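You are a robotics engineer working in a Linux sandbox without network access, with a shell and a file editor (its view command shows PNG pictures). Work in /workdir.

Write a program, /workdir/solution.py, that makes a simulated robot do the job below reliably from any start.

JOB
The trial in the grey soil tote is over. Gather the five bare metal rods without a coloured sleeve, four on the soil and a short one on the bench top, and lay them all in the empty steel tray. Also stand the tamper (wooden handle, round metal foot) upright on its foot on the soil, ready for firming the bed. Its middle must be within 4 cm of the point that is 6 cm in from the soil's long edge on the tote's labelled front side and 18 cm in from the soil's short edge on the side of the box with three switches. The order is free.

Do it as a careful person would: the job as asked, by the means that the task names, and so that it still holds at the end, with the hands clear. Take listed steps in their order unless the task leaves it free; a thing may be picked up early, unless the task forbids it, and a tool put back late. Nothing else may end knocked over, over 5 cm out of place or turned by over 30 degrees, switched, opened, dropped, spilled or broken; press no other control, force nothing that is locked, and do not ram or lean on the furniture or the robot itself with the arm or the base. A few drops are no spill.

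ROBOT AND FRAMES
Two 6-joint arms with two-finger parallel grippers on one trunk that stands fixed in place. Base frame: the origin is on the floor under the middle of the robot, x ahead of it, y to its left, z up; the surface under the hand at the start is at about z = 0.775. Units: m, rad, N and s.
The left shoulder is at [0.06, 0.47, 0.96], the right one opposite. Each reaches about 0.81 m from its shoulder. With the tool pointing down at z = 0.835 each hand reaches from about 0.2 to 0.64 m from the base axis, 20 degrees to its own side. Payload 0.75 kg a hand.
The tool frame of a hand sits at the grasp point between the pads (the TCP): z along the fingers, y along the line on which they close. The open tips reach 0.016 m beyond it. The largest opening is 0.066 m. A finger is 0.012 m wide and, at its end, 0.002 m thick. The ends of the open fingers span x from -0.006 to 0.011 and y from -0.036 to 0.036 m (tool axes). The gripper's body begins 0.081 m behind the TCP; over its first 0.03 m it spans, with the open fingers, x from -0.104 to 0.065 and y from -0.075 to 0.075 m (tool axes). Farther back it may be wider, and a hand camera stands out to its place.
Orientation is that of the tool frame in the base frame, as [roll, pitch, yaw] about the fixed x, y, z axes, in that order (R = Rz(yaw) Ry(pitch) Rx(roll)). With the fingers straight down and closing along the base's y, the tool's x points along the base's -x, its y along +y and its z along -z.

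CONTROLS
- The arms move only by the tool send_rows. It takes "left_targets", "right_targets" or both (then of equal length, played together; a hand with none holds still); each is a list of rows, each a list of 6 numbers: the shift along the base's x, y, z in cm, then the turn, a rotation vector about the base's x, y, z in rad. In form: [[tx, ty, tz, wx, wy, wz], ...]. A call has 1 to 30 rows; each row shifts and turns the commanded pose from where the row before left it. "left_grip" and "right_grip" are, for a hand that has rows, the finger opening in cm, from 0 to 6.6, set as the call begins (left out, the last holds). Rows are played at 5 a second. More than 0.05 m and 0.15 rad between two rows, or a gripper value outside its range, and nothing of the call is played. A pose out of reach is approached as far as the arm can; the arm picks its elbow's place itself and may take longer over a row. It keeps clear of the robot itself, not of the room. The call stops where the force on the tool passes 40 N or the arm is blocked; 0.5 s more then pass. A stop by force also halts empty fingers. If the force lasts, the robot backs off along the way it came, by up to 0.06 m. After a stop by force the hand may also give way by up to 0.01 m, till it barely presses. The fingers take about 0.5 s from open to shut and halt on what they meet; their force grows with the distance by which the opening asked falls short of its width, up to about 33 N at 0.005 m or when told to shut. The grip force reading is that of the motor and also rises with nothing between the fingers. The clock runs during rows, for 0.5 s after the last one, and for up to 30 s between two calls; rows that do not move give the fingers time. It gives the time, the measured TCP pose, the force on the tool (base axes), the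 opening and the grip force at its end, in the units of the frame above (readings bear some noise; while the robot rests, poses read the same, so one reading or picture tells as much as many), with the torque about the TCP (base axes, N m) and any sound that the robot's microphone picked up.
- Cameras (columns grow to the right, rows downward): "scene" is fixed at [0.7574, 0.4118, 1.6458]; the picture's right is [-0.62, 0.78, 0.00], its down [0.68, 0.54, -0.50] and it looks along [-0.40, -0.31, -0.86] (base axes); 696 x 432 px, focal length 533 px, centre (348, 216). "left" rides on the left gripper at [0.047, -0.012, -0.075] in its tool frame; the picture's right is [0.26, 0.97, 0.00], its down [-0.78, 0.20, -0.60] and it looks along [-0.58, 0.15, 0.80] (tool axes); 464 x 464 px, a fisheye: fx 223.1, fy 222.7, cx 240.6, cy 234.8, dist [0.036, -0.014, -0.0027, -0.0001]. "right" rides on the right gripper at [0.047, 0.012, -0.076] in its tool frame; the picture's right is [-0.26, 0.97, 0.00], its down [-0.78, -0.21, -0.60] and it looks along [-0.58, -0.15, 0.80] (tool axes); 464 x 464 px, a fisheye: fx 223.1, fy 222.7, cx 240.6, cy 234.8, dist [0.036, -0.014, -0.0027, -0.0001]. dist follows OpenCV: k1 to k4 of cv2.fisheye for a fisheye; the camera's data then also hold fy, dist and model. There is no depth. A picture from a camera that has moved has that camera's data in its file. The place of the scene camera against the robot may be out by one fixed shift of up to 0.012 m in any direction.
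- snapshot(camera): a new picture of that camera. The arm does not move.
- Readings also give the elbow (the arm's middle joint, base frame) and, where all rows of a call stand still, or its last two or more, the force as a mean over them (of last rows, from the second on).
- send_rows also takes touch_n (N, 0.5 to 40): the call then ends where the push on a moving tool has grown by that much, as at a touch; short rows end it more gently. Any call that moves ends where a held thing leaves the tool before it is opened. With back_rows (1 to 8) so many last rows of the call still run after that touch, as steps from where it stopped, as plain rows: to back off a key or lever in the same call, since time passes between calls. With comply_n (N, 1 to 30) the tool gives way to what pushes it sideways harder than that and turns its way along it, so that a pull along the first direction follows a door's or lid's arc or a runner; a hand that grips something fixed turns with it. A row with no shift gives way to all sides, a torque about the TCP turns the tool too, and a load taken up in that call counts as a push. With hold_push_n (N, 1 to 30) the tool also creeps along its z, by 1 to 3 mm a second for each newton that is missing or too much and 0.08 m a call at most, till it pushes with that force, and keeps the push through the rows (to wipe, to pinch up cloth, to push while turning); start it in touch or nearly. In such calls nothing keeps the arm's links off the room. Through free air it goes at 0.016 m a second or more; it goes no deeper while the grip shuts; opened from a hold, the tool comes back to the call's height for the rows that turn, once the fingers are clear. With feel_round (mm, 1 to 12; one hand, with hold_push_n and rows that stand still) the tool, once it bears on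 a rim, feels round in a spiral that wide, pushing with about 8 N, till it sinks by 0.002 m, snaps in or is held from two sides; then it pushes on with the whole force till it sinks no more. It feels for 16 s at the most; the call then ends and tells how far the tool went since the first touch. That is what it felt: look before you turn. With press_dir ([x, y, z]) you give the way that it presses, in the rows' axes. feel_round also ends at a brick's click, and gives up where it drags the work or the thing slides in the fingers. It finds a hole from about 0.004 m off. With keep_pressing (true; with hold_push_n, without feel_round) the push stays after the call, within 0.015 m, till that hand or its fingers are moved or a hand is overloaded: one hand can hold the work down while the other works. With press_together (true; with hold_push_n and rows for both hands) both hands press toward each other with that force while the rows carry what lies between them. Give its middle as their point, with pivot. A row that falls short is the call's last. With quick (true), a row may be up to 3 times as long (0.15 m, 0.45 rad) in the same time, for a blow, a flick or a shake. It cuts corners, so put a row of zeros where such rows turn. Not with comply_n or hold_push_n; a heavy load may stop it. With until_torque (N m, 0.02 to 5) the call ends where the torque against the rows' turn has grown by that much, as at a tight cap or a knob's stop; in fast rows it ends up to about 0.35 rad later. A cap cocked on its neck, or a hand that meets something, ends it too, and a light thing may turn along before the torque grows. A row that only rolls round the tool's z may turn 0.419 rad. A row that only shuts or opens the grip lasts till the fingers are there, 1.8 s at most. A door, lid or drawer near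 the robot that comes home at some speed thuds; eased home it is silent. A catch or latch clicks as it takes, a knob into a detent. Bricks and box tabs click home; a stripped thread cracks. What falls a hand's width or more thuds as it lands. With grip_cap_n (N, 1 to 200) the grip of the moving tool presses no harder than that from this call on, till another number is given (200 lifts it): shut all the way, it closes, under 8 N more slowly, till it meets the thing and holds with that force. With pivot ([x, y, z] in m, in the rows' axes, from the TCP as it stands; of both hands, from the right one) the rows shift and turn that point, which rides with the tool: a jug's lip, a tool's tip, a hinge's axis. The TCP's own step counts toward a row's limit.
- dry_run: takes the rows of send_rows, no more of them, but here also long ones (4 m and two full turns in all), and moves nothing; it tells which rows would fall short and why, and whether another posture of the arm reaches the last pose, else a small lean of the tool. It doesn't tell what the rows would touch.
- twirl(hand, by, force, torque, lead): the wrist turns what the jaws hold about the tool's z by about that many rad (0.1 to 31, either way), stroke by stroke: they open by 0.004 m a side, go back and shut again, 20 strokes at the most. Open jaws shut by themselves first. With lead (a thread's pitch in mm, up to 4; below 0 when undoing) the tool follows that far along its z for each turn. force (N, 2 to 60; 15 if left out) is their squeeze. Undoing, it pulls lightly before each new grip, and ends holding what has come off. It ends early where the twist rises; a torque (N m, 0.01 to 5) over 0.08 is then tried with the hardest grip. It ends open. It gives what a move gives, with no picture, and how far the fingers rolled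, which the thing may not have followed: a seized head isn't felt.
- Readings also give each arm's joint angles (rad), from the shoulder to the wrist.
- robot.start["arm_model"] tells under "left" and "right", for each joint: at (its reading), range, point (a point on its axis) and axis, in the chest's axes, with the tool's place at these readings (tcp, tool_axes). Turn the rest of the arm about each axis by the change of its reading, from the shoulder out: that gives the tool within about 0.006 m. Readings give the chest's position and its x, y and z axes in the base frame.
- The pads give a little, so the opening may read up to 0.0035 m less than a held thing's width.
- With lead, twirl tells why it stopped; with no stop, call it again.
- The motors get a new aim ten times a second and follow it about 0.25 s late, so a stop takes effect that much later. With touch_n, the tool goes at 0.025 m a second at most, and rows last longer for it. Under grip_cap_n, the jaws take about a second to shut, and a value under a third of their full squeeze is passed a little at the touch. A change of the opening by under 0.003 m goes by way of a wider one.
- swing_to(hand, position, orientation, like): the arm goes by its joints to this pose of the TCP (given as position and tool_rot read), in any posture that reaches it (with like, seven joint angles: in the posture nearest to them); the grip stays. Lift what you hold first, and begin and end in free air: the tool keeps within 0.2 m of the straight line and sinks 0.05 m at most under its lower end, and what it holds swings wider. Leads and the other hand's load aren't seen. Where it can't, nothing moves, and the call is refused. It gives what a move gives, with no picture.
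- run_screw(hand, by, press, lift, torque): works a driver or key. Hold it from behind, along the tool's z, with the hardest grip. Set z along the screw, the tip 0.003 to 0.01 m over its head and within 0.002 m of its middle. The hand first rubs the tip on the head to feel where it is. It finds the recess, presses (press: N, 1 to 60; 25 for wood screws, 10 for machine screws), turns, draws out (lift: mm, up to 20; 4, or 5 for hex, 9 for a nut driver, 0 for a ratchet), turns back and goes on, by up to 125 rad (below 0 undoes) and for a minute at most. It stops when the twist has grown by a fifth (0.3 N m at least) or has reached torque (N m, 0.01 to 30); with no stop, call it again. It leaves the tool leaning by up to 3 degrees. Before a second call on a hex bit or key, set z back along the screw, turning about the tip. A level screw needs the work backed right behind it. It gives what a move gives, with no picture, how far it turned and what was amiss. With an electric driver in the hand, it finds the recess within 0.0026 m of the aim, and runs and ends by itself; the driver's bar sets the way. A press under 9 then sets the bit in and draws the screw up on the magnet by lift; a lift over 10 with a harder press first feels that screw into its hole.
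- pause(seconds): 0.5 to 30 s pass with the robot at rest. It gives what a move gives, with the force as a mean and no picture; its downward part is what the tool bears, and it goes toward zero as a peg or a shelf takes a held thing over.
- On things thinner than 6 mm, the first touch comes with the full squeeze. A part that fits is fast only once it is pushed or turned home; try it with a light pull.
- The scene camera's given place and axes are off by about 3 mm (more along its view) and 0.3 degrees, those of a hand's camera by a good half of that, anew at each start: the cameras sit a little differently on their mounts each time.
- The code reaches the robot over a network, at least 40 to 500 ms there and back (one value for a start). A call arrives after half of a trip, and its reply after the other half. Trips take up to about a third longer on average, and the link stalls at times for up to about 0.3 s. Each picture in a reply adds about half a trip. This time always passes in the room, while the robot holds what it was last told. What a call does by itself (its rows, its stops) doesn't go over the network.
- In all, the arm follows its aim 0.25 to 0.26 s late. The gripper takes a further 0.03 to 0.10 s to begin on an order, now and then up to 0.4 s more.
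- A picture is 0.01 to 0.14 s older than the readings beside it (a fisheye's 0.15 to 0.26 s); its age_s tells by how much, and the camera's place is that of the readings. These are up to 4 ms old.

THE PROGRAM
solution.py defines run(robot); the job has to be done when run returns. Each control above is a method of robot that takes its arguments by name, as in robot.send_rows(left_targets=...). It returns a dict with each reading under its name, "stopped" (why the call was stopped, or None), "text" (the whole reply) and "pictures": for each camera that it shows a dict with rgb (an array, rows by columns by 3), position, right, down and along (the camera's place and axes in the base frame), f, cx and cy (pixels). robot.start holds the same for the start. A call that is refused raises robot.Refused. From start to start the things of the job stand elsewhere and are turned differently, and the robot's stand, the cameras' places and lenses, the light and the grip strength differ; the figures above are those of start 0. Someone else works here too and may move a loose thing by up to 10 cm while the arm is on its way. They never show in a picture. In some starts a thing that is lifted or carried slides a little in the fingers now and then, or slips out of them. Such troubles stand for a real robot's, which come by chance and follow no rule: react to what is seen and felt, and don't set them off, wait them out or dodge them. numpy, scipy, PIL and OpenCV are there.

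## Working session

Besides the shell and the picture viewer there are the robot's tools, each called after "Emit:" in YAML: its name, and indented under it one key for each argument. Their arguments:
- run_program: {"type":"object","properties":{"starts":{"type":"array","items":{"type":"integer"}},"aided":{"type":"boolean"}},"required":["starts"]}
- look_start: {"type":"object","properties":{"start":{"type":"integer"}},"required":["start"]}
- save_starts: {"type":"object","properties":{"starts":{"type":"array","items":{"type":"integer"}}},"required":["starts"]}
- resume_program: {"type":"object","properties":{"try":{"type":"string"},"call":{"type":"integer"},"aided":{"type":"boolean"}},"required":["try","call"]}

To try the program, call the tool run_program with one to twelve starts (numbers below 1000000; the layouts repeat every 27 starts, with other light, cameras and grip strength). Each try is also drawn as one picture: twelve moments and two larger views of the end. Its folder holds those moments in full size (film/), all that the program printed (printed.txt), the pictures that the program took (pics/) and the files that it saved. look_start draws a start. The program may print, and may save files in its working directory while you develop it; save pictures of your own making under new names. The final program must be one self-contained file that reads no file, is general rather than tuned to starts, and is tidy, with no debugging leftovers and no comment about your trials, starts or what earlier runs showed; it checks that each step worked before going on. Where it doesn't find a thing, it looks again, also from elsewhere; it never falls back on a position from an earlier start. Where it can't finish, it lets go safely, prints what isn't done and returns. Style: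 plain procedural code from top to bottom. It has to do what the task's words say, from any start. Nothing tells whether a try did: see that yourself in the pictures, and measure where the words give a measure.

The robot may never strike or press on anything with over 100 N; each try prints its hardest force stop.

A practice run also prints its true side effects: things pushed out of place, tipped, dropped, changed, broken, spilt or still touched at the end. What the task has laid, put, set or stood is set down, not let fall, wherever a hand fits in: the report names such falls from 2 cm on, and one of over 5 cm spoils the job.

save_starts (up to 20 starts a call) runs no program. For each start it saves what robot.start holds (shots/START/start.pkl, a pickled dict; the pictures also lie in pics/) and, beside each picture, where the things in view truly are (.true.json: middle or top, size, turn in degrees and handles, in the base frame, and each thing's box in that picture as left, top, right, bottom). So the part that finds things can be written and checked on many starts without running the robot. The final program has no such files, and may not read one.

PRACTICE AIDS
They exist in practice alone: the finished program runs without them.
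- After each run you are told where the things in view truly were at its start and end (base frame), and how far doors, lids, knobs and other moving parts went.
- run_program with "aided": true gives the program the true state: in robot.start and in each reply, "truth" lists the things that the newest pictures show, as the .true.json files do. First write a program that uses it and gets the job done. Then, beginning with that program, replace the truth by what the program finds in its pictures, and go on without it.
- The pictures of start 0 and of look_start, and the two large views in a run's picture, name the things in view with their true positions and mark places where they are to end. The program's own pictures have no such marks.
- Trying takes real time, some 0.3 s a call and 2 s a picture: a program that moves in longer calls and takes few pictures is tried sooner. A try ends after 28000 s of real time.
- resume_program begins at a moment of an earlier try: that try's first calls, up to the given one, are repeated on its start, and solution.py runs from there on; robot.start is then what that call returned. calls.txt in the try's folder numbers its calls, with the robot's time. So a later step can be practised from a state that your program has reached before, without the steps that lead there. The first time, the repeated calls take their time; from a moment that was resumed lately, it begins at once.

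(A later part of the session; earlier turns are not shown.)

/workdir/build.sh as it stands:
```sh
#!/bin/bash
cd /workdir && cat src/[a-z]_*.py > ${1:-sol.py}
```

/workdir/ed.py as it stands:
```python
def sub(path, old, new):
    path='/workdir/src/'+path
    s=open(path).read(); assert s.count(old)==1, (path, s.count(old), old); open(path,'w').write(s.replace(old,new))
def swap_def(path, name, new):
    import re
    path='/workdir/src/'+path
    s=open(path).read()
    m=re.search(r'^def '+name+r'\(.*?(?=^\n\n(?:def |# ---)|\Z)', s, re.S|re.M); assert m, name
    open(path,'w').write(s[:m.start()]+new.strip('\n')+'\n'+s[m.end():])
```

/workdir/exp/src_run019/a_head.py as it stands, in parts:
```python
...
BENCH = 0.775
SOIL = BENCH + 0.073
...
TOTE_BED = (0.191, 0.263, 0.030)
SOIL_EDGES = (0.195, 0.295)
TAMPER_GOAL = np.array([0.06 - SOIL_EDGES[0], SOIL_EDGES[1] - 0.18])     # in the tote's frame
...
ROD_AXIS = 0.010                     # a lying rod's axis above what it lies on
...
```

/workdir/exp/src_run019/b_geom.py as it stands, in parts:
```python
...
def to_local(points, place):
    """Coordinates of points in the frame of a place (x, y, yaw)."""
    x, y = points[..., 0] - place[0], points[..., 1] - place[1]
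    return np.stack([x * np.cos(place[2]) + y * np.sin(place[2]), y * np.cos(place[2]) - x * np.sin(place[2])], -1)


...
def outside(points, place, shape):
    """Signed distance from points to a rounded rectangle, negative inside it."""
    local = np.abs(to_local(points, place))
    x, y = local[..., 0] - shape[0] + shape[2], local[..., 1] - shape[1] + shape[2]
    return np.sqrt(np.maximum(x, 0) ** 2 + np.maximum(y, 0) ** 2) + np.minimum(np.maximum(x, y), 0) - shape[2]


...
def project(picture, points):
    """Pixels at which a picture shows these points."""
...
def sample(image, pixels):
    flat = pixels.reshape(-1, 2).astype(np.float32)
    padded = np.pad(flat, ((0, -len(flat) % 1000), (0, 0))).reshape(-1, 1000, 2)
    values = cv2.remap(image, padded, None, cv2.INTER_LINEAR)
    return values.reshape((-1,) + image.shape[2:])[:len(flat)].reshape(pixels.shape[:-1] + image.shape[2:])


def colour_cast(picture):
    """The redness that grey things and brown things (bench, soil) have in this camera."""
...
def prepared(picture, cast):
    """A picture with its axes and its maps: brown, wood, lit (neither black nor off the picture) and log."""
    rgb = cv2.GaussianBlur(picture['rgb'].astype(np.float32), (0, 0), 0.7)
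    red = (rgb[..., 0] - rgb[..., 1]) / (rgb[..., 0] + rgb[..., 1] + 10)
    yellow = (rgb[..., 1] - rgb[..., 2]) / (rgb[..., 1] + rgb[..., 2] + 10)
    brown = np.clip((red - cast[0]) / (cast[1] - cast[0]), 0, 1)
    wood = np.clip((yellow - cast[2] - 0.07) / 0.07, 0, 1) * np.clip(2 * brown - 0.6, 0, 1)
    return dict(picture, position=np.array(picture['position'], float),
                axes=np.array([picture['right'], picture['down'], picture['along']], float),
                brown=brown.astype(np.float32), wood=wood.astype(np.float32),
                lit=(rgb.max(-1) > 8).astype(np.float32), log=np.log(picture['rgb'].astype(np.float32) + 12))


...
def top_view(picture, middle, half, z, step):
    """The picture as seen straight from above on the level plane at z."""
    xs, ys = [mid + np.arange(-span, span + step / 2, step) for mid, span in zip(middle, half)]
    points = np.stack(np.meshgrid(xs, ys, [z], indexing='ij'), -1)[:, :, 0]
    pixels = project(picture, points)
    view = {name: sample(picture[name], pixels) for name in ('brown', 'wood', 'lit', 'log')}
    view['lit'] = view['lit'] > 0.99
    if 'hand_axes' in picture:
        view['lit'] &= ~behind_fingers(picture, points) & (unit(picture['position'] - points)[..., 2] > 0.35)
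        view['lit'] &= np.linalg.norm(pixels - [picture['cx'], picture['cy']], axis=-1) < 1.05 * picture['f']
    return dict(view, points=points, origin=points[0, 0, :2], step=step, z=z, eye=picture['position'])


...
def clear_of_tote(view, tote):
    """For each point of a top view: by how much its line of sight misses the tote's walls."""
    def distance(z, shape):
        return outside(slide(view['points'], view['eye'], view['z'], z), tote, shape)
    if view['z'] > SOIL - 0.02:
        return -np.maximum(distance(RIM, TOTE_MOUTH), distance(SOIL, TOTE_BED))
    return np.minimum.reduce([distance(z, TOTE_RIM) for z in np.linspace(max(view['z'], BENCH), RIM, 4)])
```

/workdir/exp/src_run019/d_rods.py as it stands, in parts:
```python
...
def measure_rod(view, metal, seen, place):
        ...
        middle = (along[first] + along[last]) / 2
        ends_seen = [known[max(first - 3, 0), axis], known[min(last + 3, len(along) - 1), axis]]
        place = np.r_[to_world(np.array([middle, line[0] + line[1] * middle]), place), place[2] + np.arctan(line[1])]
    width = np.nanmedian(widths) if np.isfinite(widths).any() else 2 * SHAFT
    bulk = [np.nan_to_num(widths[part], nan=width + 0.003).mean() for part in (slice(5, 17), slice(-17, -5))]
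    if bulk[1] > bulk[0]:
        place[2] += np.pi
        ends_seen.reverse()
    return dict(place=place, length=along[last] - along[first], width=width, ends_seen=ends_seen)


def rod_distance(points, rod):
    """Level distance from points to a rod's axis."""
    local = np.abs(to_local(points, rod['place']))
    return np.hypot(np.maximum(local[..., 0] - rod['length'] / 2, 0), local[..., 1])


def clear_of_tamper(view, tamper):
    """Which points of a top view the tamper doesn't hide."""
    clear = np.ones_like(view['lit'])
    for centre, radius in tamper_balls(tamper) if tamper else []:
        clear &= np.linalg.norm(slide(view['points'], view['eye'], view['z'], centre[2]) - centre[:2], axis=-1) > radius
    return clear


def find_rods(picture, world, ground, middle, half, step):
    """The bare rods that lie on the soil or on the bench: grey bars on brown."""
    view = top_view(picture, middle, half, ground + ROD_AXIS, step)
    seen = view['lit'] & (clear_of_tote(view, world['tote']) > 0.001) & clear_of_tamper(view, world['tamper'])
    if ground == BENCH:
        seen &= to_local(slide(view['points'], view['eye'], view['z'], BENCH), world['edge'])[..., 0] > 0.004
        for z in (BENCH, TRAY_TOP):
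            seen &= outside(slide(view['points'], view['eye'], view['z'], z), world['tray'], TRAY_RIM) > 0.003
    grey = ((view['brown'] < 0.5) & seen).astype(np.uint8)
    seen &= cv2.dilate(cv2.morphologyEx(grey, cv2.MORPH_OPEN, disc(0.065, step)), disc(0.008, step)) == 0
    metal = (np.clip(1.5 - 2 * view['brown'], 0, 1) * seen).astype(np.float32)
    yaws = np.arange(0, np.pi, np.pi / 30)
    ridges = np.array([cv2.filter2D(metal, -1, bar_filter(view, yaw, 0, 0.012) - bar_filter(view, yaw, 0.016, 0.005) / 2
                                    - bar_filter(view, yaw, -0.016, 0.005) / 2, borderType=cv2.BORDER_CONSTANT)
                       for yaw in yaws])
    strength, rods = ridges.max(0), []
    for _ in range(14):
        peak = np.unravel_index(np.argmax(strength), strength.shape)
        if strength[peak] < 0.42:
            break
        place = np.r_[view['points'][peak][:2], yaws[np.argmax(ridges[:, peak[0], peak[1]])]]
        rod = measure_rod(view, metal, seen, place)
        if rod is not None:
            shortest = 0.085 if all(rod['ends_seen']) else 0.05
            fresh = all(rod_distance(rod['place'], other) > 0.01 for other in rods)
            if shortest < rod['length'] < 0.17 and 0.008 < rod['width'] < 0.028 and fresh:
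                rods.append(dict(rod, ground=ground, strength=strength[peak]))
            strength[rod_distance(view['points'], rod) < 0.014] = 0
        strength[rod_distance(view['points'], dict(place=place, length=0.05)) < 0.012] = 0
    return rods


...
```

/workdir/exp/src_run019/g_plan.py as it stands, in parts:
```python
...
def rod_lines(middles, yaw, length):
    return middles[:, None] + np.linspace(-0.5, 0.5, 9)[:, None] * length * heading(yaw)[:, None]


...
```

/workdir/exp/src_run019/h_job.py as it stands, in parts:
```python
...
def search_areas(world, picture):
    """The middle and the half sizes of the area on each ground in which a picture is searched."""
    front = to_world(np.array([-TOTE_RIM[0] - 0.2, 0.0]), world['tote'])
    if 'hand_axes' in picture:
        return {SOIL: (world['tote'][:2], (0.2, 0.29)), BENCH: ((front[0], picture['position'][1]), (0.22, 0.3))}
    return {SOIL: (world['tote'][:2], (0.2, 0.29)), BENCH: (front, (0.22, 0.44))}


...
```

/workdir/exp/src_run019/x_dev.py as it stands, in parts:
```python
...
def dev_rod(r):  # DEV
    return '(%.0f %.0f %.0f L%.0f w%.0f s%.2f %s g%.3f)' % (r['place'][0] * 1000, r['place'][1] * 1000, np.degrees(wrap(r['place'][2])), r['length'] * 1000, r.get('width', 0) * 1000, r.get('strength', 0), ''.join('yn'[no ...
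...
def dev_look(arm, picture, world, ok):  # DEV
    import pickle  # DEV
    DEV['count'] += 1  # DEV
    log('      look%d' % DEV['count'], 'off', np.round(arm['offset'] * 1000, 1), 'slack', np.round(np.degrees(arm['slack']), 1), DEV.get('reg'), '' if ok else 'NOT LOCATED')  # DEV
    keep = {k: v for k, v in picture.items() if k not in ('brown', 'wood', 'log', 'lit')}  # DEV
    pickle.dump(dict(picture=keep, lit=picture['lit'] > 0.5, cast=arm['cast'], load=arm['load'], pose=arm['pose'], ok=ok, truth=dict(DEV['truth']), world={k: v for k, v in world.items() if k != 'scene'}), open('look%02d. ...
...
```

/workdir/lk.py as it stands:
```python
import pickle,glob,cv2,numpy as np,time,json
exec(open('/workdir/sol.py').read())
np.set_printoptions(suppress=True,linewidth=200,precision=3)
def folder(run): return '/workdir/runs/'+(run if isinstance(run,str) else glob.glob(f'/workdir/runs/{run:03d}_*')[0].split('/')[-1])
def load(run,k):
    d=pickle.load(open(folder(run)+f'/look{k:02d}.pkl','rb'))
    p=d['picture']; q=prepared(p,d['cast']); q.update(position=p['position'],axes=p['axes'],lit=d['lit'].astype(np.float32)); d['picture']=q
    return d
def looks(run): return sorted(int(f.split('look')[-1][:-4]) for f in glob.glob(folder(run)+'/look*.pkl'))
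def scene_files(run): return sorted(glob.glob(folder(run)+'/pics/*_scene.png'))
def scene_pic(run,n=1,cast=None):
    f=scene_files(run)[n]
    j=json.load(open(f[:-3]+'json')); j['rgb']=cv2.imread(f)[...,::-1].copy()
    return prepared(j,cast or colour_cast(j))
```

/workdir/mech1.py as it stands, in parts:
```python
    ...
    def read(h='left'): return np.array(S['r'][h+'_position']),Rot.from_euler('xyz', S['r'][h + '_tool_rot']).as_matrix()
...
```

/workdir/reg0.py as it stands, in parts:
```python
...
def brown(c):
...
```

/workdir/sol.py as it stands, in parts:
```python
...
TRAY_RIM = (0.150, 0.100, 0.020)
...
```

```bash
cd /workdir && cat > t_again.py <<'EOF'
from lk import *
import sys
cases=[('019_start20',5,(0.664,0.251),SOIL),('019_start20',16,(0.664,0.251),SOIL),('019_start20',21,(0.431,-0.02),BENCH),('019_start13',11,(0.62,0.103),SOIL),('019_start4',18,(0.387,-0.062),BENCH)]
rows=[]
for run,k,mid,g in cases:
    d=load(run,k); p=d['picture']; w=d['world']
    view=top_view(p,mid,(0.13,0.13),g+ROD_AXIS,0.001)
    rgb=np.clip(np.exp(view['log'])-12,0,255).astype(np.uint8)
    seen=view['lit']&(clear_of_tote(view,w['tote'])>0.001)&clear_of_tamper(view,w['tamper'])
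    br=np.dstack([view['brown']*255]*3).astype(np.uint8); br[~seen]=br[~seen]*[1,0.4,0.4]+[60,0,0]
    rows.append(np.vstack([cv2.resize(p['rgb'],(348,348)),cv2.resize(rgb,(348,348)),cv2.resize(br,(348,348))]))
    print(run,k,d['cast'],[dev_rod(r) for r in find_rods(p,w,g,np.array(mid),(0.13,0.13),0.001)])
cv2.imwrite('v/again.png',np.hstack(rows)[...,::-1])
EOF
python t_again.py
```

```text
019_start20 5 (np.float32(-0.021705534), np.float32(0.07549861), np.float32(0.06908881)) []
019_start20 16 (np.float32(-0.021705534), np.float32(0.07549861), np.float32(0.06908881)) []
019_start20 21 (np.float32(-0.021705534), np.float32(0.07549861), np.float32(0.06908881)) []
019_start13 11 (np.float32(0.00014715649), np.float32(0.098039106), np.float32(0.06651601)) []
019_start4 18 (np.float32(-0.006246493), np.float32(0.093287945), np.float32(0.051470503)) ['(418 -64 -2 L60 w12 s0.84 ny g0.775)']
```

View /workdir/v/again.png

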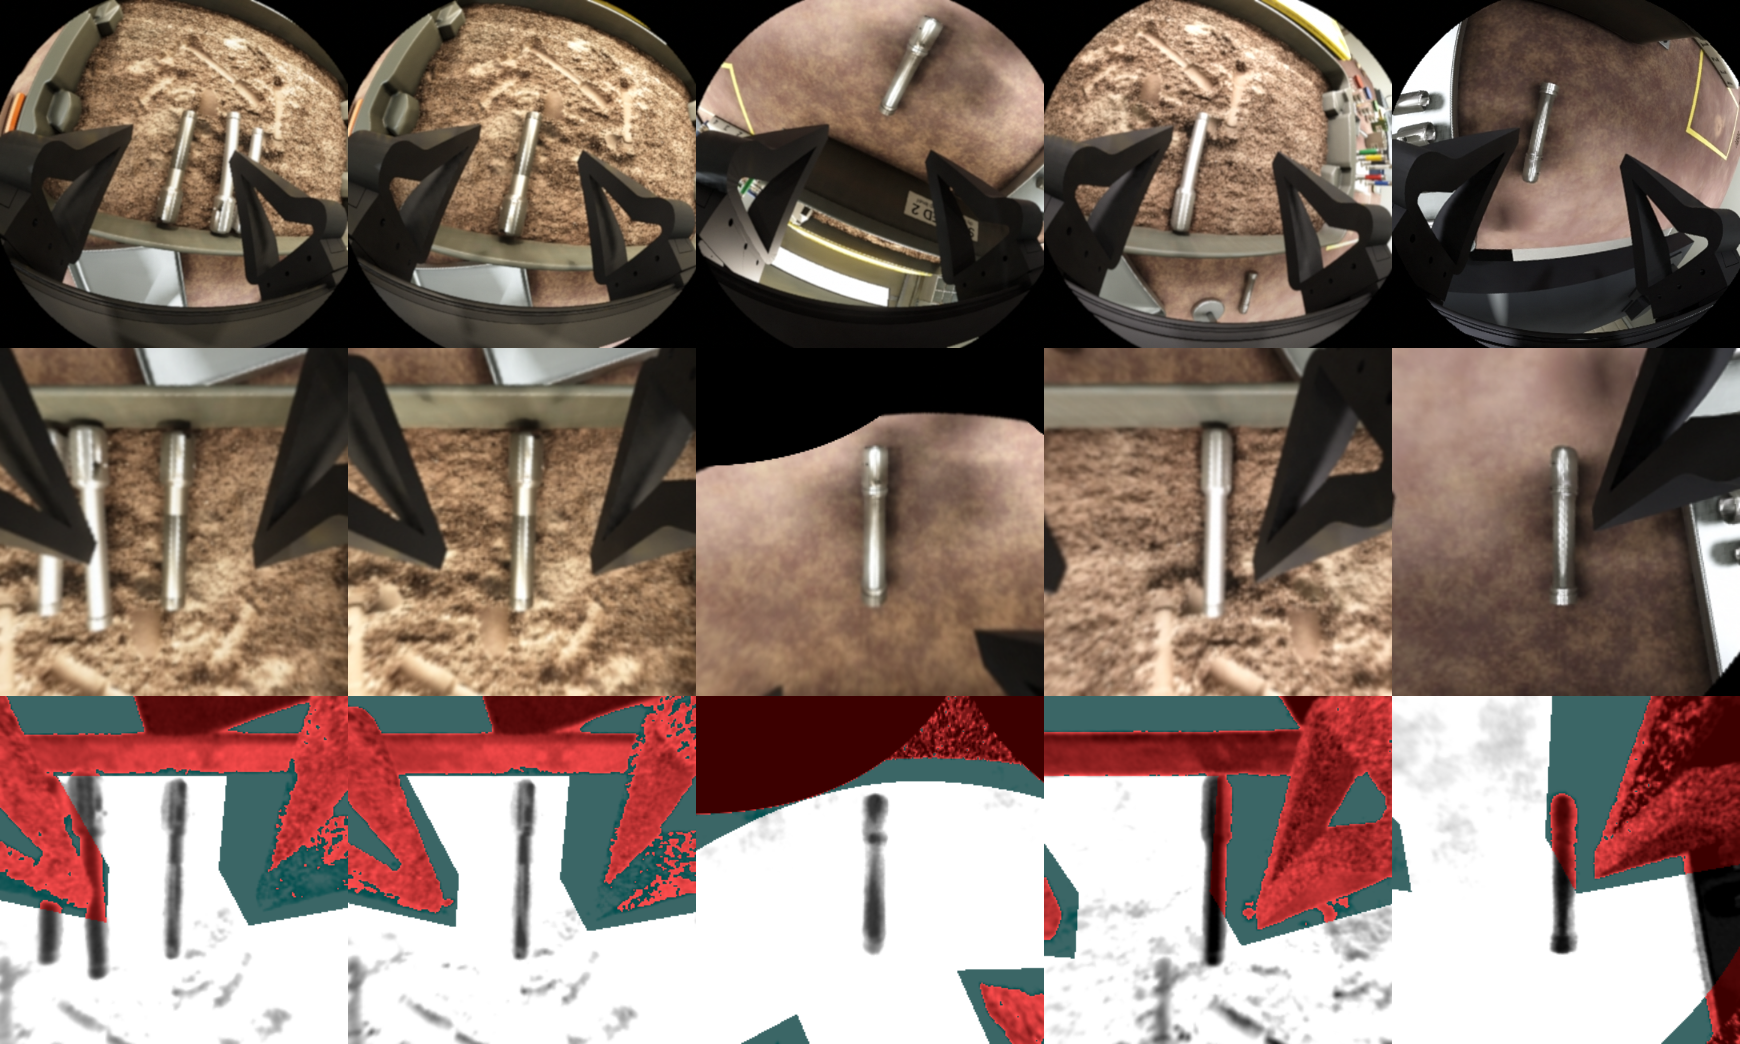

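```bash
cd /workdir && cp sol.py exp/sol_019.py && python - <<'EOF'
import sys; sys.path.insert(0,'/workdir')
from ed import *
sub('b_geom.py', "    brown = np.clip((red - cast[0]) / (cast[1] - cast[0]), 0, 1)\n", "    redness = ((red - cast[0]) / (cast[1] - cast[0])).astype(np.float32)\n    brown = np.clip(redness, 0, 1)\n")
sub('b_geom.py', "brown=brown.astype(np.float32), wood=", "redness=redness, brown=brown, wood=")
sub('b_geom.py', "its maps: brown, wood,", "its maps: redness, brown, wood,")
sub('b_geom.py', "('brown', 'wood', 'lit', 'log')", "('redness', 'brown', 'wood', 'lit', 'log')")
sub('d_rods.py', "    metal = (np.clip(1.5 - 2 * view['brown'], 0, 1) * seen).astype(np.float32)\n",
"""    if not seen.any():
        return []
    metal = (np.clip(1.5 - 2 * view['redness'] / max(np.median(view['redness'][seen]), 0.7), 0, 1) * seen).astype(np.float32)
""")
sub('x_dev.py', "('brown', 'wood', 'log', 'lit')", "('redness', 'brown', 'wood', 'log', 'lit')")
EOF
./build.sh && cat > t_again2.py <<'EOF'
from lk import *
import sys
old={}; exec(open('exp/sol_019.py').read(),old)
runs=sorted(glob.glob('runs/%s_start*'%sys.argv[1]))
res=[]
for run in runs:
    run=run.split('/')[-1]
    for k in looks(run):
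        d=load(run,k); p=d['picture']; w=d['world']
        if d['load'] or d['pose'][2]>0.99 : continue
        for n,t in d['truth'].items():
            if 'metal rod' in n and np.linalg.norm(t[:2]/1000-d['pose'][:2])<0.03 and outside(t[:2]/1000,w['tray'],TRAY_RIM)>0:
                g=SOIL if t[2]>840 else BENCH; o=[]
                for f in (old['find_rods'],find_rods):
                    fs=f(p,w,g,t[:2]/1000,(0.13,0.13),0.001)
                    r=[r for r in fs if rod_distance(t[:2]/1000,r)<0.018]
                    o.append((dev_rod(r[0]) if r else '-').ljust(45)+str(len(fs)))
                print(run[4:],k,n[:5],t[:2].astype(int),*o,flush=True)
EOF
python t_again2.py 019 > o1; wc -l o1; grep -- "- \|w[0-9] \|w1[01] \|L[0-9][0-9] " o1; echo; shuf -n 12 o1
```

```text
71 o1
start10 7 long  [630 140] (667 147 4 L88 w15 s1.00 ny g0.848)          4 (666 147 4 L90 w15 s0.99 ny g0.848)          3
start13 4 thick [625 201] (619 196 -1 L136 w11 s0.91 ny g0.848)        3 (619 196 -1 L136 w12 s0.92 ny g0.848)        3
start13 11 botto [626 108] -                                            0 -                                            1
start16 1 top m [622 255] (621 256 4 L128 w10 s0.88 yy g0.848)         3 (621 257 4 L128 w13 s0.94 yy g0.848)         3
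start16 4 thick [625 201] (623 201 -2 L132 w8 s0.70 ny g0.848)         2 (623 201 -2 L132 w10 s0.82 ny g0.848)        2
start16 7 long  [630 140] (630 140 4 L150 w11 s0.88 ny g0.848)         2 (630 140 4 L150 w13 s0.93 ny g0.848)         2
start16 7 botto [626 107] (624 108 -1 L138 w11 s0.91 ny g0.848)        2 (625 108 -1 L140 w13 s0.94 ny g0.848)        2
start16 10 botto [626 107] (625 108 -1 L136 w11 s0.87 ny g0.848)        1 (625 108 -1 L140 w13 s0.93 ny g0.848)        1
start17 4 thick [625 251] (625 247 -2 L132 w11 s0.89 yy g0.848)        3 (625 247 -2 L132 w12 s0.92 yy g0.848)        3
start18 4 thick [625 201] (622 198 -2 L132 w10 s0.81 ny g0.848)        3 (622 198 -2 L132 w11 s0.88 ny g0.848)        3
start20 2 top m [672 305] (660 307 5 L128 w9 s0.81 ny g0.848)          2 (660 307 5 L128 w11 s0.91 ny g0.848)         2
start20 5 thick [675 251] -                                            0 (663 252 -2 L132 w10 s0.81 ny g0.848)        1
start20 7 long  [681 190] (669 190 4 L150 w11 s0.86 ny g0.848)         2 (670 190 4 L152 w13 s0.92 ny g0.848)         2
start20 10 botto [676 157] (666 158 -1 L136 w11 s0.85 ny g0.848)        1 (666 158 -1 L140 w13 s0.93 ny g0.848)        2
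start20 13 thick [675 251] -                                            0 (663 252 -2 L132 w10 s0.84 ny g0.848)        1
start20 16 thick [675 251] -                                            0 (664 252 -2 L132 w10 s0.81 ny g0.848)        1
start20 18 thick [675 251] (666 253 -2 L134 w9 s0.63 ny g0.848)         1 (666 253 -2 L136 w11 s0.81 ny g0.848)        1
start20 21 short [444 -17] -                                            0 (433 -16 179 L116 w14 s0.87 yy g0.775)       1
start20 26 short [444 -17] (453 -18 -1 L70 w10 s0.76 ny g0.775)         1 (454 -17 -1 L72 w13 s0.90 ny g0.775)         1
start4 18 short [394 -67] (418 -64 -2 L60 w12 s0.84 ny g0.775)         1 (418 -64 -1 L60 w13 s0.87 ny g0.775)         1
start8 4 thick [625 201] (621 193 -2 L134 w11 s0.88 ny g0.848)        2 (620 193 -1 L134 w12 s0.91 ny g0.848)        2
start8 7 long  [630 140] (664 135 4 L80 w14 s0.96 ny g0.848)          2 (664 135 4 L80 w14 s0.97 ny g0.848)          2

start18 1 top m [622 256] (619 254 4 L126 w12 s0.93 yy g0.848)         3 (619 254 4 L128 w13 s0.97 ny g0.848)         3
start16 4 thick [625 201] (623 201 -2 L132 w8 s0.70 ny g0.848)         2 (623 201 -2 L132 w10 s0.82 ny g0.848)        2
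start6 7 long  [680 190] (677 190 4 L152 w15 s1.00 ny g0.848)         2 (677 190 4 L152 w15 s1.00 ny g0.848)         2
start10 1 top m [622 255] (626 262 5 L128 w15 s1.00 yy g0.848)         3 (626 262 5 L128 w15 s1.00 yy g0.848)         3
start21 1 top m [622 305] (620 305 4 L128 w13 s0.95 yy g0.848)         3 (619 305 4 L128 w14 s0.97 ny g0.848)         3
start14 13 short [394 -67] (399 -60 180 L116 w14 s0.94 yy g0.775)       1 (399 -60 -0 L116 w15 s0.97 yy g0.775)        1
start17 1 top m [622 306] (619 301 4 L128 w13 s0.96 yy g0.848)         3 (619 301 4 L128 w14 s0.98 yy g0.848)         3
start19 7 botto [626 158] (619 151 -1 L140 w15 s0.99 ny g0.848)        3 (619 151 -2 L140 w14 s0.99 ny g0.848)        3
start6 10 botto [676 158] (672 157 -0 L140 w15 s1.00 ny g0.848)        1 (672 157 -0 L140 w15 s1.00 ny g0.848)        1
start6 4 thick [675 251] (670 251 -1 L132 w13 s0.95 ny g0.848)        1 (670 251 -1 L132 w13 s0.96 ny g0.848)        1
start8 7 botto [626 107] (623 101 -1 L140 w14 s0.98 ny g0.848)        2 (623 101 -1 L140 w14 s0.99 ny g0.848)        2
start13 7 botto [626 108] (621 102 -1 L140 w15 s0.99 ny g0.848)        3 (621 102 -1 L140 w15 s0.99 ny g0.848)        3
```

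```bash
cd /workdir && python - <<'EOF'
import sys; sys.path.insert(0,'/workdir')
from ed import *
sub('d_rods.py', """    metal = (np.clip(1.5 - 2 * view['redness'] / max(np.median(view['redness'][seen]), 0.7), 0, 1) * seen).astype(np.float32)
""", """    redness = view['redness'] / max(np.median(view['redness'][seen]), 0.7)
    metal = (np.clip(1.6 - 2 * redness, 0, 1) * seen).astype(np.float32)
""")
sub('d_rods.py', "0.008 < rod['width'] < 0.028", "0.007 < rod['width'] < 0.028")
EOF
./build.sh && cat > t_scene2.py <<'EOF'
from lk import *
import sys
old={}; exec(open('exp/sol_019.py').read(),old)
for run in sorted(glob.glob('runs/%s_start*'%sys.argv[1])):
    run=run.split('/')[-1]
    w=load(run,1)['world']
    for n in (2,-1):
        p=scene_pic(run,n); w2=dict(w) if n==2 else load(run,looks(run)[-1])['world']
        o=[]
        for f in (old['find_rods'],find_rods):
            fs=[r for g,a in search_areas(w2,p).items() for r in f(p,w2,g,*a,0.0015)]
            o.append(' '.join('%d/%d/%.2f'%(r['length']*1000,r['width']*1000,r['strength']) for r in fs).ljust(90))
        print(run[4:],n,*o,sep='|',flush=True)
EOF
(python t_again2.py 019 > o1 &  python t_scene2.py 019 > o2; wait); cat o2; awk '{print $NF}' o1 | sort | uniq -c;  grep -- "- \|w[0-9] \|w1[01] \|L[0-9][0-9] " o1
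```

```text
start10|2|128/11/0.98 148/13/0.98 136/11/0.93 130/9/0.88 112/12/0.92                                |148/14/0.99 130/12/0.99 138/12/0.96 130/11/0.92 112/12/0.95                               
start10|-1|                                                                                          |                                                                                          
start13|2|138/14/1.00 150/13/0.99 132/12/0.99 130/11/0.93 112/12/0.97                               |140/14/1.00 150/14/1.00 132/13/0.99 130/12/0.96 114/13/0.97                               
start13|-1|                                                                                          |                                                                                          
start14|2|148/13/0.99 136/11/0.98 128/11/0.98 128/10/0.93 112/13/0.97                               |148/14/1.00 128/12/0.99 138/13/0.99 128/11/0.95 112/13/0.99                               
start14|-1|                                                                                          |                                                                                          
start16|2|136/10/0.90 128/10/0.90 148/11/0.88 128/9/0.78 112/11/0.93                                |138/12/0.96 148/13/0.95 130/12/0.95 128/11/0.88 112/12/0.96                               
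start16|-1|                                                                                          |                                                                                          
start17|2|136/13/0.98 148/13/0.98 128/12/0.97 128/11/0.94 52/17/0.76 112/11/0.94                    |148/14/0.99 136/14/0.99 128/13/0.98 128/11/0.95 62/17/0.77 112/12/0.97                    
start17|-1|54/17/0.77                                                                                |62/17/0.78                                                                                
start18|2|146/14/0.99 130/13/0.99 136/14/0.99 132/12/0.91 112/13/0.96                               |136/15/0.99 148/15/0.99 130/14/0.99 132/13/0.93 112/13/0.97                               
start18|-1|                                                                                          |                                                                                          
start19|2|138/13/0.99 132/13/0.99 150/13/0.99 128/11/0.91 110/12/0.97                               |140/14/1.00 132/13/0.99 152/14/0.99 128/12/0.93 138/11/0.68 112/13/0.99                   
start19|-1|                                                                                          |156/11/0.68                                                                               
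start20|2|128/10/0.96 146/12/0.94 136/10/0.88 64/11/0.77 112/12/0.91                                |146/14/0.99 130/12/0.98 136/12/0.95 132/11/0.89 112/12/0.93                               
start20|-1|                                                                                          |                                                                                          
start21|2|144/14/0.99 128/13/0.98 136/13/0.97 130/11/0.87 110/12/0.92                               |146/14/1.00 128/14/0.99 136/14/0.99 132/12/0.90 50/17/0.72 112/12/0.94                    
start21|-1|                                                                                          |                                                                                          
start4|2|148/14/1.00 130/13/0.99 138/13/0.99 132/12/0.93 54/17/0.81 112/12/0.95                    |148/15/1.00 138/13/0.99 130/13/0.99 134/13/0.94 54/17/0.81 114/13/0.97                    
start4|-1|54/17/0.81                                                                                |54/17/0.82                                                                                
start6|2|148/14/1.00 128/12/0.99 136/12/0.99 128/12/0.95 112/12/0.97                               |148/15/1.00 128/13/1.00 136/13/0.99 128/12/0.96 114/14/0.99                               
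start6|-1|                                                                                          |50/17/0.71                                                                                
start8|2|136/13/0.99 132/12/0.99 148/13/0.98 128/11/0.96 112/11/0.98                               |132/12/0.99 136/13/0.99 148/14/0.99 128/11/0.97 112/12/0.98                               
start8|-1|56/17/0.77                                                                                |56/17/0.78                                                                                
     30 1
     14 2
     26 3
      1 4
start10 7 long  [630 140] (667 147 4 L88 w15 s1.00 ny g0.848)          4 (667 147 4 L88 w15 s1.00 ny g0.848)          4
start13 4 thick [625 201] (619 196 -1 L136 w11 s0.91 ny g0.848)        3 (619 196 -1 L136 w12 s0.95 ny g0.848)        3
start13 11 botto [626 108] -                                            0 -                                            1
start16 1 top m [622 255] (621 256 4 L128 w10 s0.88 yy g0.848)         3 (621 257 4 L128 w14 s0.97 yy g0.848)         3
start16 4 thick [625 201] (623 201 -2 L132 w8 s0.70 ny g0.848)         2 (623 201 -2 L132 w11 s0.87 ny g0.848)        2
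start16 7 long  [630 140] (630 140 4 L150 w11 s0.88 ny g0.848)         2 (630 140 4 L150 w13 s0.95 ny g0.848)         2
start16 7 botto [626 107] (624 108 -1 L138 w11 s0.91 ny g0.848)        2 (625 108 -2 L140 w14 s0.97 ny g0.848)        3
start16 10 botto [626 107] (625 108 -1 L136 w11 s0.87 ny g0.848)        1 (625 108 -1 L140 w14 s0.95 ny g0.848)        1
start17 4 thick [625 251] (625 247 -2 L132 w11 s0.89 yy g0.848)        3 (624 247 -2 L134 w13 s0.95 yy g0.848)        3
start18 4 thick [625 201] (622 198 -2 L132 w10 s0.81 ny g0.848)        3 (621 198 -2 L134 w12 s0.92 ny g0.848)        3
start20 2 top m [672 305] (660 307 5 L128 w9 s0.81 ny g0.848)          2 (660 307 5 L128 w12 s0.95 ny g0.848)         2
start20 5 thick [675 251] -                                            0 (663 252 -2 L132 w11 s0.87 ny g0.848)        1
start20 7 long  [681 190] (669 190 4 L150 w11 s0.86 ny g0.848)         2 (670 190 4 L152 w14 s0.95 ny g0.848)         3
start20 10 botto [676 157] (666 158 -1 L136 w11 s0.85 ny g0.848)        1 (666 158 -1 L140 w13 s0.96 ny g0.848)        2
start20 13 thick [675 251] -                                            0 (663 252 -2 L132 w11 s0.89 ny g0.848)        1
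start20 16 thick [675 251] -                                            0 (664 252 -2 L132 w11 s0.87 ny g0.848)        1
start20 18 thick [675 251] (666 253 -2 L134 w9 s0.63 ny g0.848)         1 (665 253 -3 L136 w12 s0.87 ny g0.848)        1
start20 21 short [444 -17] -                                            0 (434 -16 179 L118 w14 s0.92 yy g0.775)       1
start20 26 short [444 -17] (453 -18 -1 L70 w10 s0.76 ny g0.775)         1 (454 -17 -1 L72 w14 s0.93 ny g0.775)         1
start4 18 short [394 -67] (418 -64 -2 L60 w12 s0.84 ny g0.775)         1 (418 -64 -0 L60 w14 s0.89 ny g0.775)         1
start8 4 thick [625 201] (621 193 -2 L134 w11 s0.88 ny g0.848)        2 (620 193 -1 L134 w13 s0.94 ny g0.848)        2
start8 7 long  [630 140] (664 135 4 L80 w14 s0.96 ny g0.848)          2 (664 135 4 L78 w15 s0.98 ny g0.848)          2
```

```bash
cd /workdir && cat > t_fp.py <<'EOF'
from lk import *
ims=[]
for run,n in (('019_start19',-1),('019_start17',-1),('019_start4',-1)):
    w=load(run,looks(run)[-1])['world']; p=scene_pic(run,n)
    fs=find_rods(p,w,SOIL,w['tote'][:2],(0.2,0.29),0.0015); print([dev_rod(r) for r in fs], w['tote'])
    view=top_view(p,w['tote'][:2],(0.22,0.31),SOIL+ROD_AXIS,0.0012)
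    rgb=np.clip(np.exp(view['log'])-12,0,255).astype(np.uint8)
    seen=view['lit']&(clear_of_tote(view,w['tote'])>0.001)&clear_of_tamper(view,w['tamper'])
    br=np.dstack([view['brown']*255]*3).astype(np.uint8); br[~seen]=br[~seen]*[0.6,0.4,0.4]+[60,0,0]
    ims.append(np.vstack([rgb,br]))
cv2.imwrite('v/fp.png',np.hstack(ims)[...,::-1])
EOF
python t_fp.py
```

```text
['(848 38 -89 L156 w12 s0.68 yy g0.848)'] [0.735 0.141 0.   ]
['(831 393 177 L62 w17 s0.78 yn g0.848)'] [0.739 0.142 0.   ]
['(659 352 -11 L54 w17 s0.82 ny g0.848)'] [0.74  0.107 0.003]
```

View /workdir/v/fp.png

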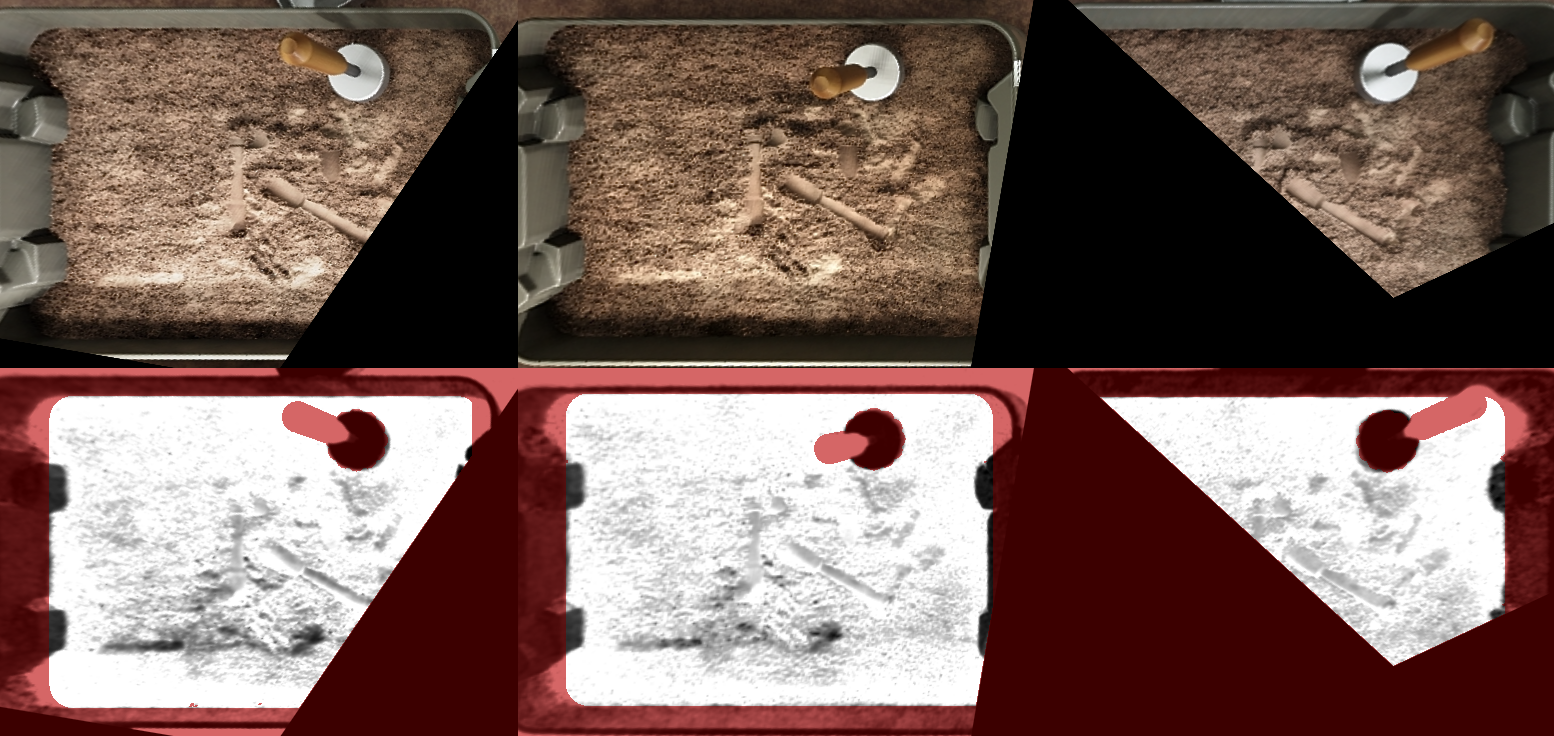

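```bash
cd /workdir && python - <<'EOF'
import sys; sys.path.insert(0,'/workdir')
from ed import *
sub('d_rods.py', "    return dict(place=place, length=along[last] - along[first], width=width, ends_seen=ends_seen)\n",
"""    return dict(place=place, length=along[last] - along[first], width=width, ends_seen=ends_seen,
                purity=strip[rows, axis - 6:axis + 7].mean())
""")
sub('d_rods.py', "    if ground == BENCH:\n        seen &= to_local", "    if ground == SOIL:\n        seen &= np.abs(to_local(view['points'], world['tote'])[..., 1]) < TOTE_LUGS\n    else:\n        seen &= to_local")
sub('a_head.py', "SOIL_EDGES =", "TOTE_LUGS = 0.243                    # lugs stand in from the tote's short sides as far as this\nSOIL_EDGES =")
EOF
./build.sh && sed -i "s|'%d/%d/%.2f'%(r\['length'\]\*1000,r\['width'\]\*1000,r\['strength'\])|'%d/%d/%.2f'%(r['length']*1000,r['width']*1000,r['purity'])|; s|for f in (old\['find_rods'\],find_rods):|for f in (find_rods,):|" t_scene2.py && cat > t_again3.py <<'EOF'
from lk import *
import sys
for run in sorted(glob.glob('runs/%s_start*'%sys.argv[1])):
    run=run.split('/')[-1]; o=[]
    for k in looks(run):
        d=load(run,k); p=d['picture']; w=d['world']
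        if d['load']: continue
        T=[t[:2]/1000 for n,t in d['truth'].items() if 'metal rod' in n]
        for g,a in search_areas(w,p).items():
            for r in find_rods(p,w,g,*a,0.0015):
                true=min(rod_distance(t,r) for t in T)<0.04
                if not true or r['purity']<0.9: o.append(('T' if true else 'F')+'%d:'%k+dev_rod(r)+'p%.2f'%r['purity'])
    print(run,*o,sep='\n   ',flush=True)
EOF
(python t_again3.py 019 > o1 &  python t_scene2.py 019 > o2; wait); cat o2 o1
```

```text
start10|2|148/14/1.00 130/12/0.99 138/12/0.99 130/11/0.97 112/12/0.95                               
start10|-1|                                                                                          
start13|2|140/14/0.99 150/14/0.99 132/13/1.00 130/12/0.99 52/17/0.77 114/13/0.98                    
start13|-1|52/17/0.80                                                                                
start14|2|148/14/0.99 128/12/0.99 138/13/0.99 128/11/0.99 112/13/0.99                               
start14|-1|                                                                                          
start16|2|138/12/0.99 148/13/0.99 130/12/0.99 128/11/0.97 112/12/0.95                               
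start16|-1|                                                                                          
start17|2|148/14/1.00 136/14/1.00 128/13/0.99 128/12/1.00 112/12/0.98                               
start17|-1|                                                                                          
start18|2|136/15/1.00 148/15/0.99 130/14/1.00 132/13/0.99 112/13/0.93                               
start18|-1|                                                                                          
start19|2|140/14/0.98 132/13/0.99 152/14/0.98 128/12/0.99 138/11/0.75 112/13/0.95                   
start19|-1|156/11/0.75                                                                               
start20|2|146/14/0.99 130/12/0.99 136/12/1.00 132/11/0.94 112/12/0.90                               
start20|-1|                                                                                          
start21|2|146/14/0.99 128/14/1.00 136/14/0.99 132/12/0.95 112/12/0.92                               
start21|-1|                                                                                          
start4|2|148/15/0.99 138/13/0.99 130/13/0.99 134/13/0.99 114/13/0.97                               
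start4|-1|                                                                                          
start6|2|148/15/1.00 128/13/0.99 136/13/1.00 128/12/0.99 114/14/0.99                               
start6|-1|                                                                                          
start8|2|132/12/0.99 136/13/0.99 148/14/1.00 128/11/0.98 54/17/0.96 112/12/0.99                    
start8|-1|54/17/0.94                                                                                
019_start10
   T6:(686 147 3 L78 w11 s0.92 ny g0.848)p0.86
   F7:(778 55 -49 L92 w16 s0.59 yy g0.848)p0.89
   F7:(835 25 -74 L108 w13 s0.57 yy g0.848)p0.90
   F7:(760 163 59 L114 w8 s0.48 yy g0.848)p0.90
   T10:(629 113 -2 L140 w15 s0.90 ny g0.848)p0.81
   F10:(762 167 60 L130 w9 s0.67 yy g0.848)p0.88
   F10:(778 53 -49 L94 w18 s0.58 yy g0.848)p0.88
   F10:(823 66 55 L110 w12 s0.46 yy g0.848)p0.81
   F10:(441 -149 24 L58 w17 s0.90 nn g0.775)p0.85
   F16:(511 -348 180 L106 w9 s0.99 ny g0.775)p0.99
   F16:(292 -303 95 L144 w24 s0.68 nn g0.775)p0.79
   F17:(523 -355 0 L84 w8 s0.98 yn g0.775)p0.98
   F17:(488 -376 -89 L56 w9 s0.69 yn g0.775)p0.98
   F17:(220 -347 91 L110 w17 s0.64 nn g0.775)p0.68
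   F19:(720 82 177 L74 w10 s0.78 yn g0.848)p0.96
019_start13
   F4:(837 18 -86 L110 w12 s0.64 yy g0.848)p0.89
   F18:(504 -361 1 L104 w9 s0.99 yn g0.775)p0.99
019_start14
019_start16
   T10:(386 -68 1 L52 w12 s0.70 ny g0.775)p0.90
   F13:(509 -345 -180 L102 w8 s0.97 ny g0.775)p0.99
019_start17
   F18:(658 -93 -174 L50 w17 s0.68 nn g0.848)p0.85
019_start18
   T7:(385 -73 -178 L112 w12 s0.91 yy g0.775)p0.87
   T10:(623 105 -2 L140 w14 s0.93 ny g0.848)p0.89
   T10:(392 -73 1 L96 w11 s0.86 ny g0.775)p0.89
   F13:(508 -351 -180 L104 w8 s0.98 ny g0.775)p0.99
019_start19
   T7:(625 182 3 L148 w14 s0.99 ny g0.848)p0.89
   F7:(825 65 -76 L100 w13 s0.54 yy g0.848)p0.78
   F16:(503 -308 -179 L102 w10 s0.97 ny g0.775)p0.99
019_start20
   T1:(431 -19 0 L110 w9 s0.77 yn g0.775)p0.88
   F7:(771 120 -2 L74 w10 s0.60 ny g0.848)p0.81
   T9:(684 249 -2 L108 w17 s0.85 ny g0.848)p0.88
   F9:(297 536 139 L62 w13 s0.58 yn g0.775)p0.68
   T10:(447 -20 -1 L68 w8 s0.59 ny g0.775)p0.79
   F13:(876 74 -83 L90 w9 s0.51 yy g0.848)p0.73
   T14:(431 -20 0 L112 w10 s0.82 yn g0.775)p0.90
   F21:(562 -298 180 L76 w8 s0.94 nn g0.775)p0.99
   F22:(540 -302 -180 L96 w9 s0.96 ny g0.775)p0.98
   F23:(545 -304 -0 L110 w9 s0.87 yn g0.775)p0.96
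   F23:(496 -345 90 L92 w8 s0.87 ny g0.775)p0.95
019_start21
   T3:(663 188 3 L108 w11 s0.99 ny g0.848)p0.90
   T6:(668 189 3 L98 w9 s0.97 ny g0.848)p0.90
   T10:(383 -21 2 L112 w12 s0.91 yy g0.775)p0.88
   F13:(480 -303 -0 L52 w8 s0.72 yn g0.775)p0.99
019_start4
   F3:(509 139 100 L88 w17 s0.77 nn g0.775)p0.51
   T7:(391 -64 1 L100 w11 s0.91 ny g0.775)p0.90
   F10:(446 -141 27 L60 w17 s0.90 nn g0.775)p0.81
   F15:(507 -347 -0 L104 w8 s0.89 yn g0.775)p0.98
019_start6
   F7:(512 -73 36 L50 w17 s0.73 nn g0.775)p0.94
   F10:(501 -91 26 L68 w17 s0.80 nn g0.775)p0.70
   F18:(703 -86 172 L50 w11 s0.79 ny g0.848)p0.92
   F19:(872 -86 172 L52 w13 s0.68 ny g0.848)p0.98
019_start8
   F1:(716 68 179 L64 w10 s0.67 ny g0.848)p0.91
   T4:(592 117 31 L88 w17 s0.51 ny g0.848)p0.83
   T7:(385 -78 1 L112 w11 s0.51 yy g0.775)p0.89
   T10:(390 -77 -179 L104 w13 s0.93 yn g0.775)p0.89
   F13:(508 -357 -180 L104 w7 s0.96 ny g0.775)p0.98
   F16:(511 -349 122 L100 w14 s0.61 yy g0.775)p0.89
```

```bash
cd /workdir && cat > t_col.py <<'EOF'
from lk import *
def col(p,pl,L,z):
    pts=np.c_[rod_lines(np.array([pl[:2]])/1000,np.radians([pl[2]]),L*0.8)[0],np.full(9,z)]
    c=sample(cv2.GaussianBlur(p['rgb'].astype(np.float32),(0,0),0.7),project(p,pts))
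    r=(c[:,0]-c[:,1])/(c[:,0]+c[:,1]+10); y=(c[:,1]-c[:,2])/(c[:,1]+c[:,2]+10)
    return np.median(c,0).round(), 'red %.3f yel %.3f'%(np.median(r),np.median(y))
def greyyel(p):
    rgb=cv2.GaussianBlur(p['rgb'].astype(np.float32),(0,0),0.8); m=(p['brown']<0.2)&(rgb[...,1]>45)&(rgb[...,1]<220); c=rgb[m]
    return np.median((c[:,1]-c[:,2])/(c[:,1]+c[:,2]+10))
for run,k,fs in (('019_start10',7,[(778,55,-49,.09),(835,25,-74,.1),(760,163,59,.1),(629,113,-2,.13),(667,147,4,.08)]),('019_start13',4,[(837,18,-86,.1),(619,196,-1,.13)]),('019_start19',7,[(825,65,-76,.1),(625,182,3,.14)]),('019_start20',7,[(771,120,-2,.07),(670,190,4,.14)]),('019_start20',5,[(663,252,-2,.13)])):
    d=load(run,k); print(run,k,np.round(d['cast'],3),'greyyel %.3f'%greyyel(d['picture']))
    for f in fs: print('   ',f,col(d['picture'],f[:3],f[3],SOIL+.01))
p=scene_pic('019_start19',2); print(colour_cast(p),greyyel(p)); 
for f in [(848,38,-89,.13),(625,182,3,.14),(620,245,-2,.12)]: print(f,col(p,f[:3],f[3],SOIL+.01))
EOF
python t_col.py
```

```text
019_start10 7 [0.013 0.096 0.107] greyyel 0.084
    (778, 55, -49, 0.09) (array([251., 241., 203.], dtype=float32), 'red 0.025 yel 0.083')
    (835, 25, -74, 0.1) (array([249., 236., 202.], dtype=float32), 'red 0.025 yel 0.072')
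    (760, 163, 59, 0.1) (array([255., 254., 222.], dtype=float32), 'red 0.003 yel 0.065')
    (629, 113, -2, 0.13) (array([255., 255., 255.], dtype=float32), 'red 0.000 yel 0.000')
    (667, 147, 4, 0.08) (array([255., 255., 255.], dtype=float32), 'red -0.000 yel 0.000')
019_start13 4 [0.    0.098 0.067] greyyel 0.033
    (837, 18, -86, 0.1) (array([254., 247., 230.], dtype=float32), 'red 0.014 yel 0.038')
    (619, 196, -1, 0.13) (array([222., 217., 210.], dtype=float32), 'red 0.018 yel 0.034')
019_start19 7 [-0.01   0.073  0.056] greyyel 0.019
    (825, 65, -76, 0.1) (array([231., 220., 203.], dtype=float32), 'red 0.024 yel 0.032')
    (625, 182, 3, 0.14) (array([254., 255., 255.], dtype=float32), 'red -0.001 yel 0.000')
019_start20 7 [-0.022  0.075  0.069] greyyel 0.008
    (771, 120, -2, 0.07) (array([255., 244., 208.], dtype=float32), 'red 0.020 yel 0.076')
    (670, 190, 4, 0.14) (array([255., 255., 254.], dtype=float32), 'red 0.000 yel 0.000')
019_start20 5 [-0.022  0.075  0.069] greyyel 0.019
    (663, 252, -2, 0.13) (array([230., 224., 203.], dtype=float32), 'red 0.013 yel 0.046')
(np.float32(0.0007179552), np.float32(0.10166039), np.float32(0.07310455)) 0.02988805
(848, 38, -89, 0.13) (array([226., 207., 188.], dtype=float32), 'red 0.041 yel 0.043')
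(625, 182, 3, 0.14) (array([232., 229., 225.], dtype=float32), 'red 0.005 yel 0.010')
(620, 245, -2, 0.12) (array([188., 183., 169.], dtype=float32), 'red 0.016 yel 0.035')
```

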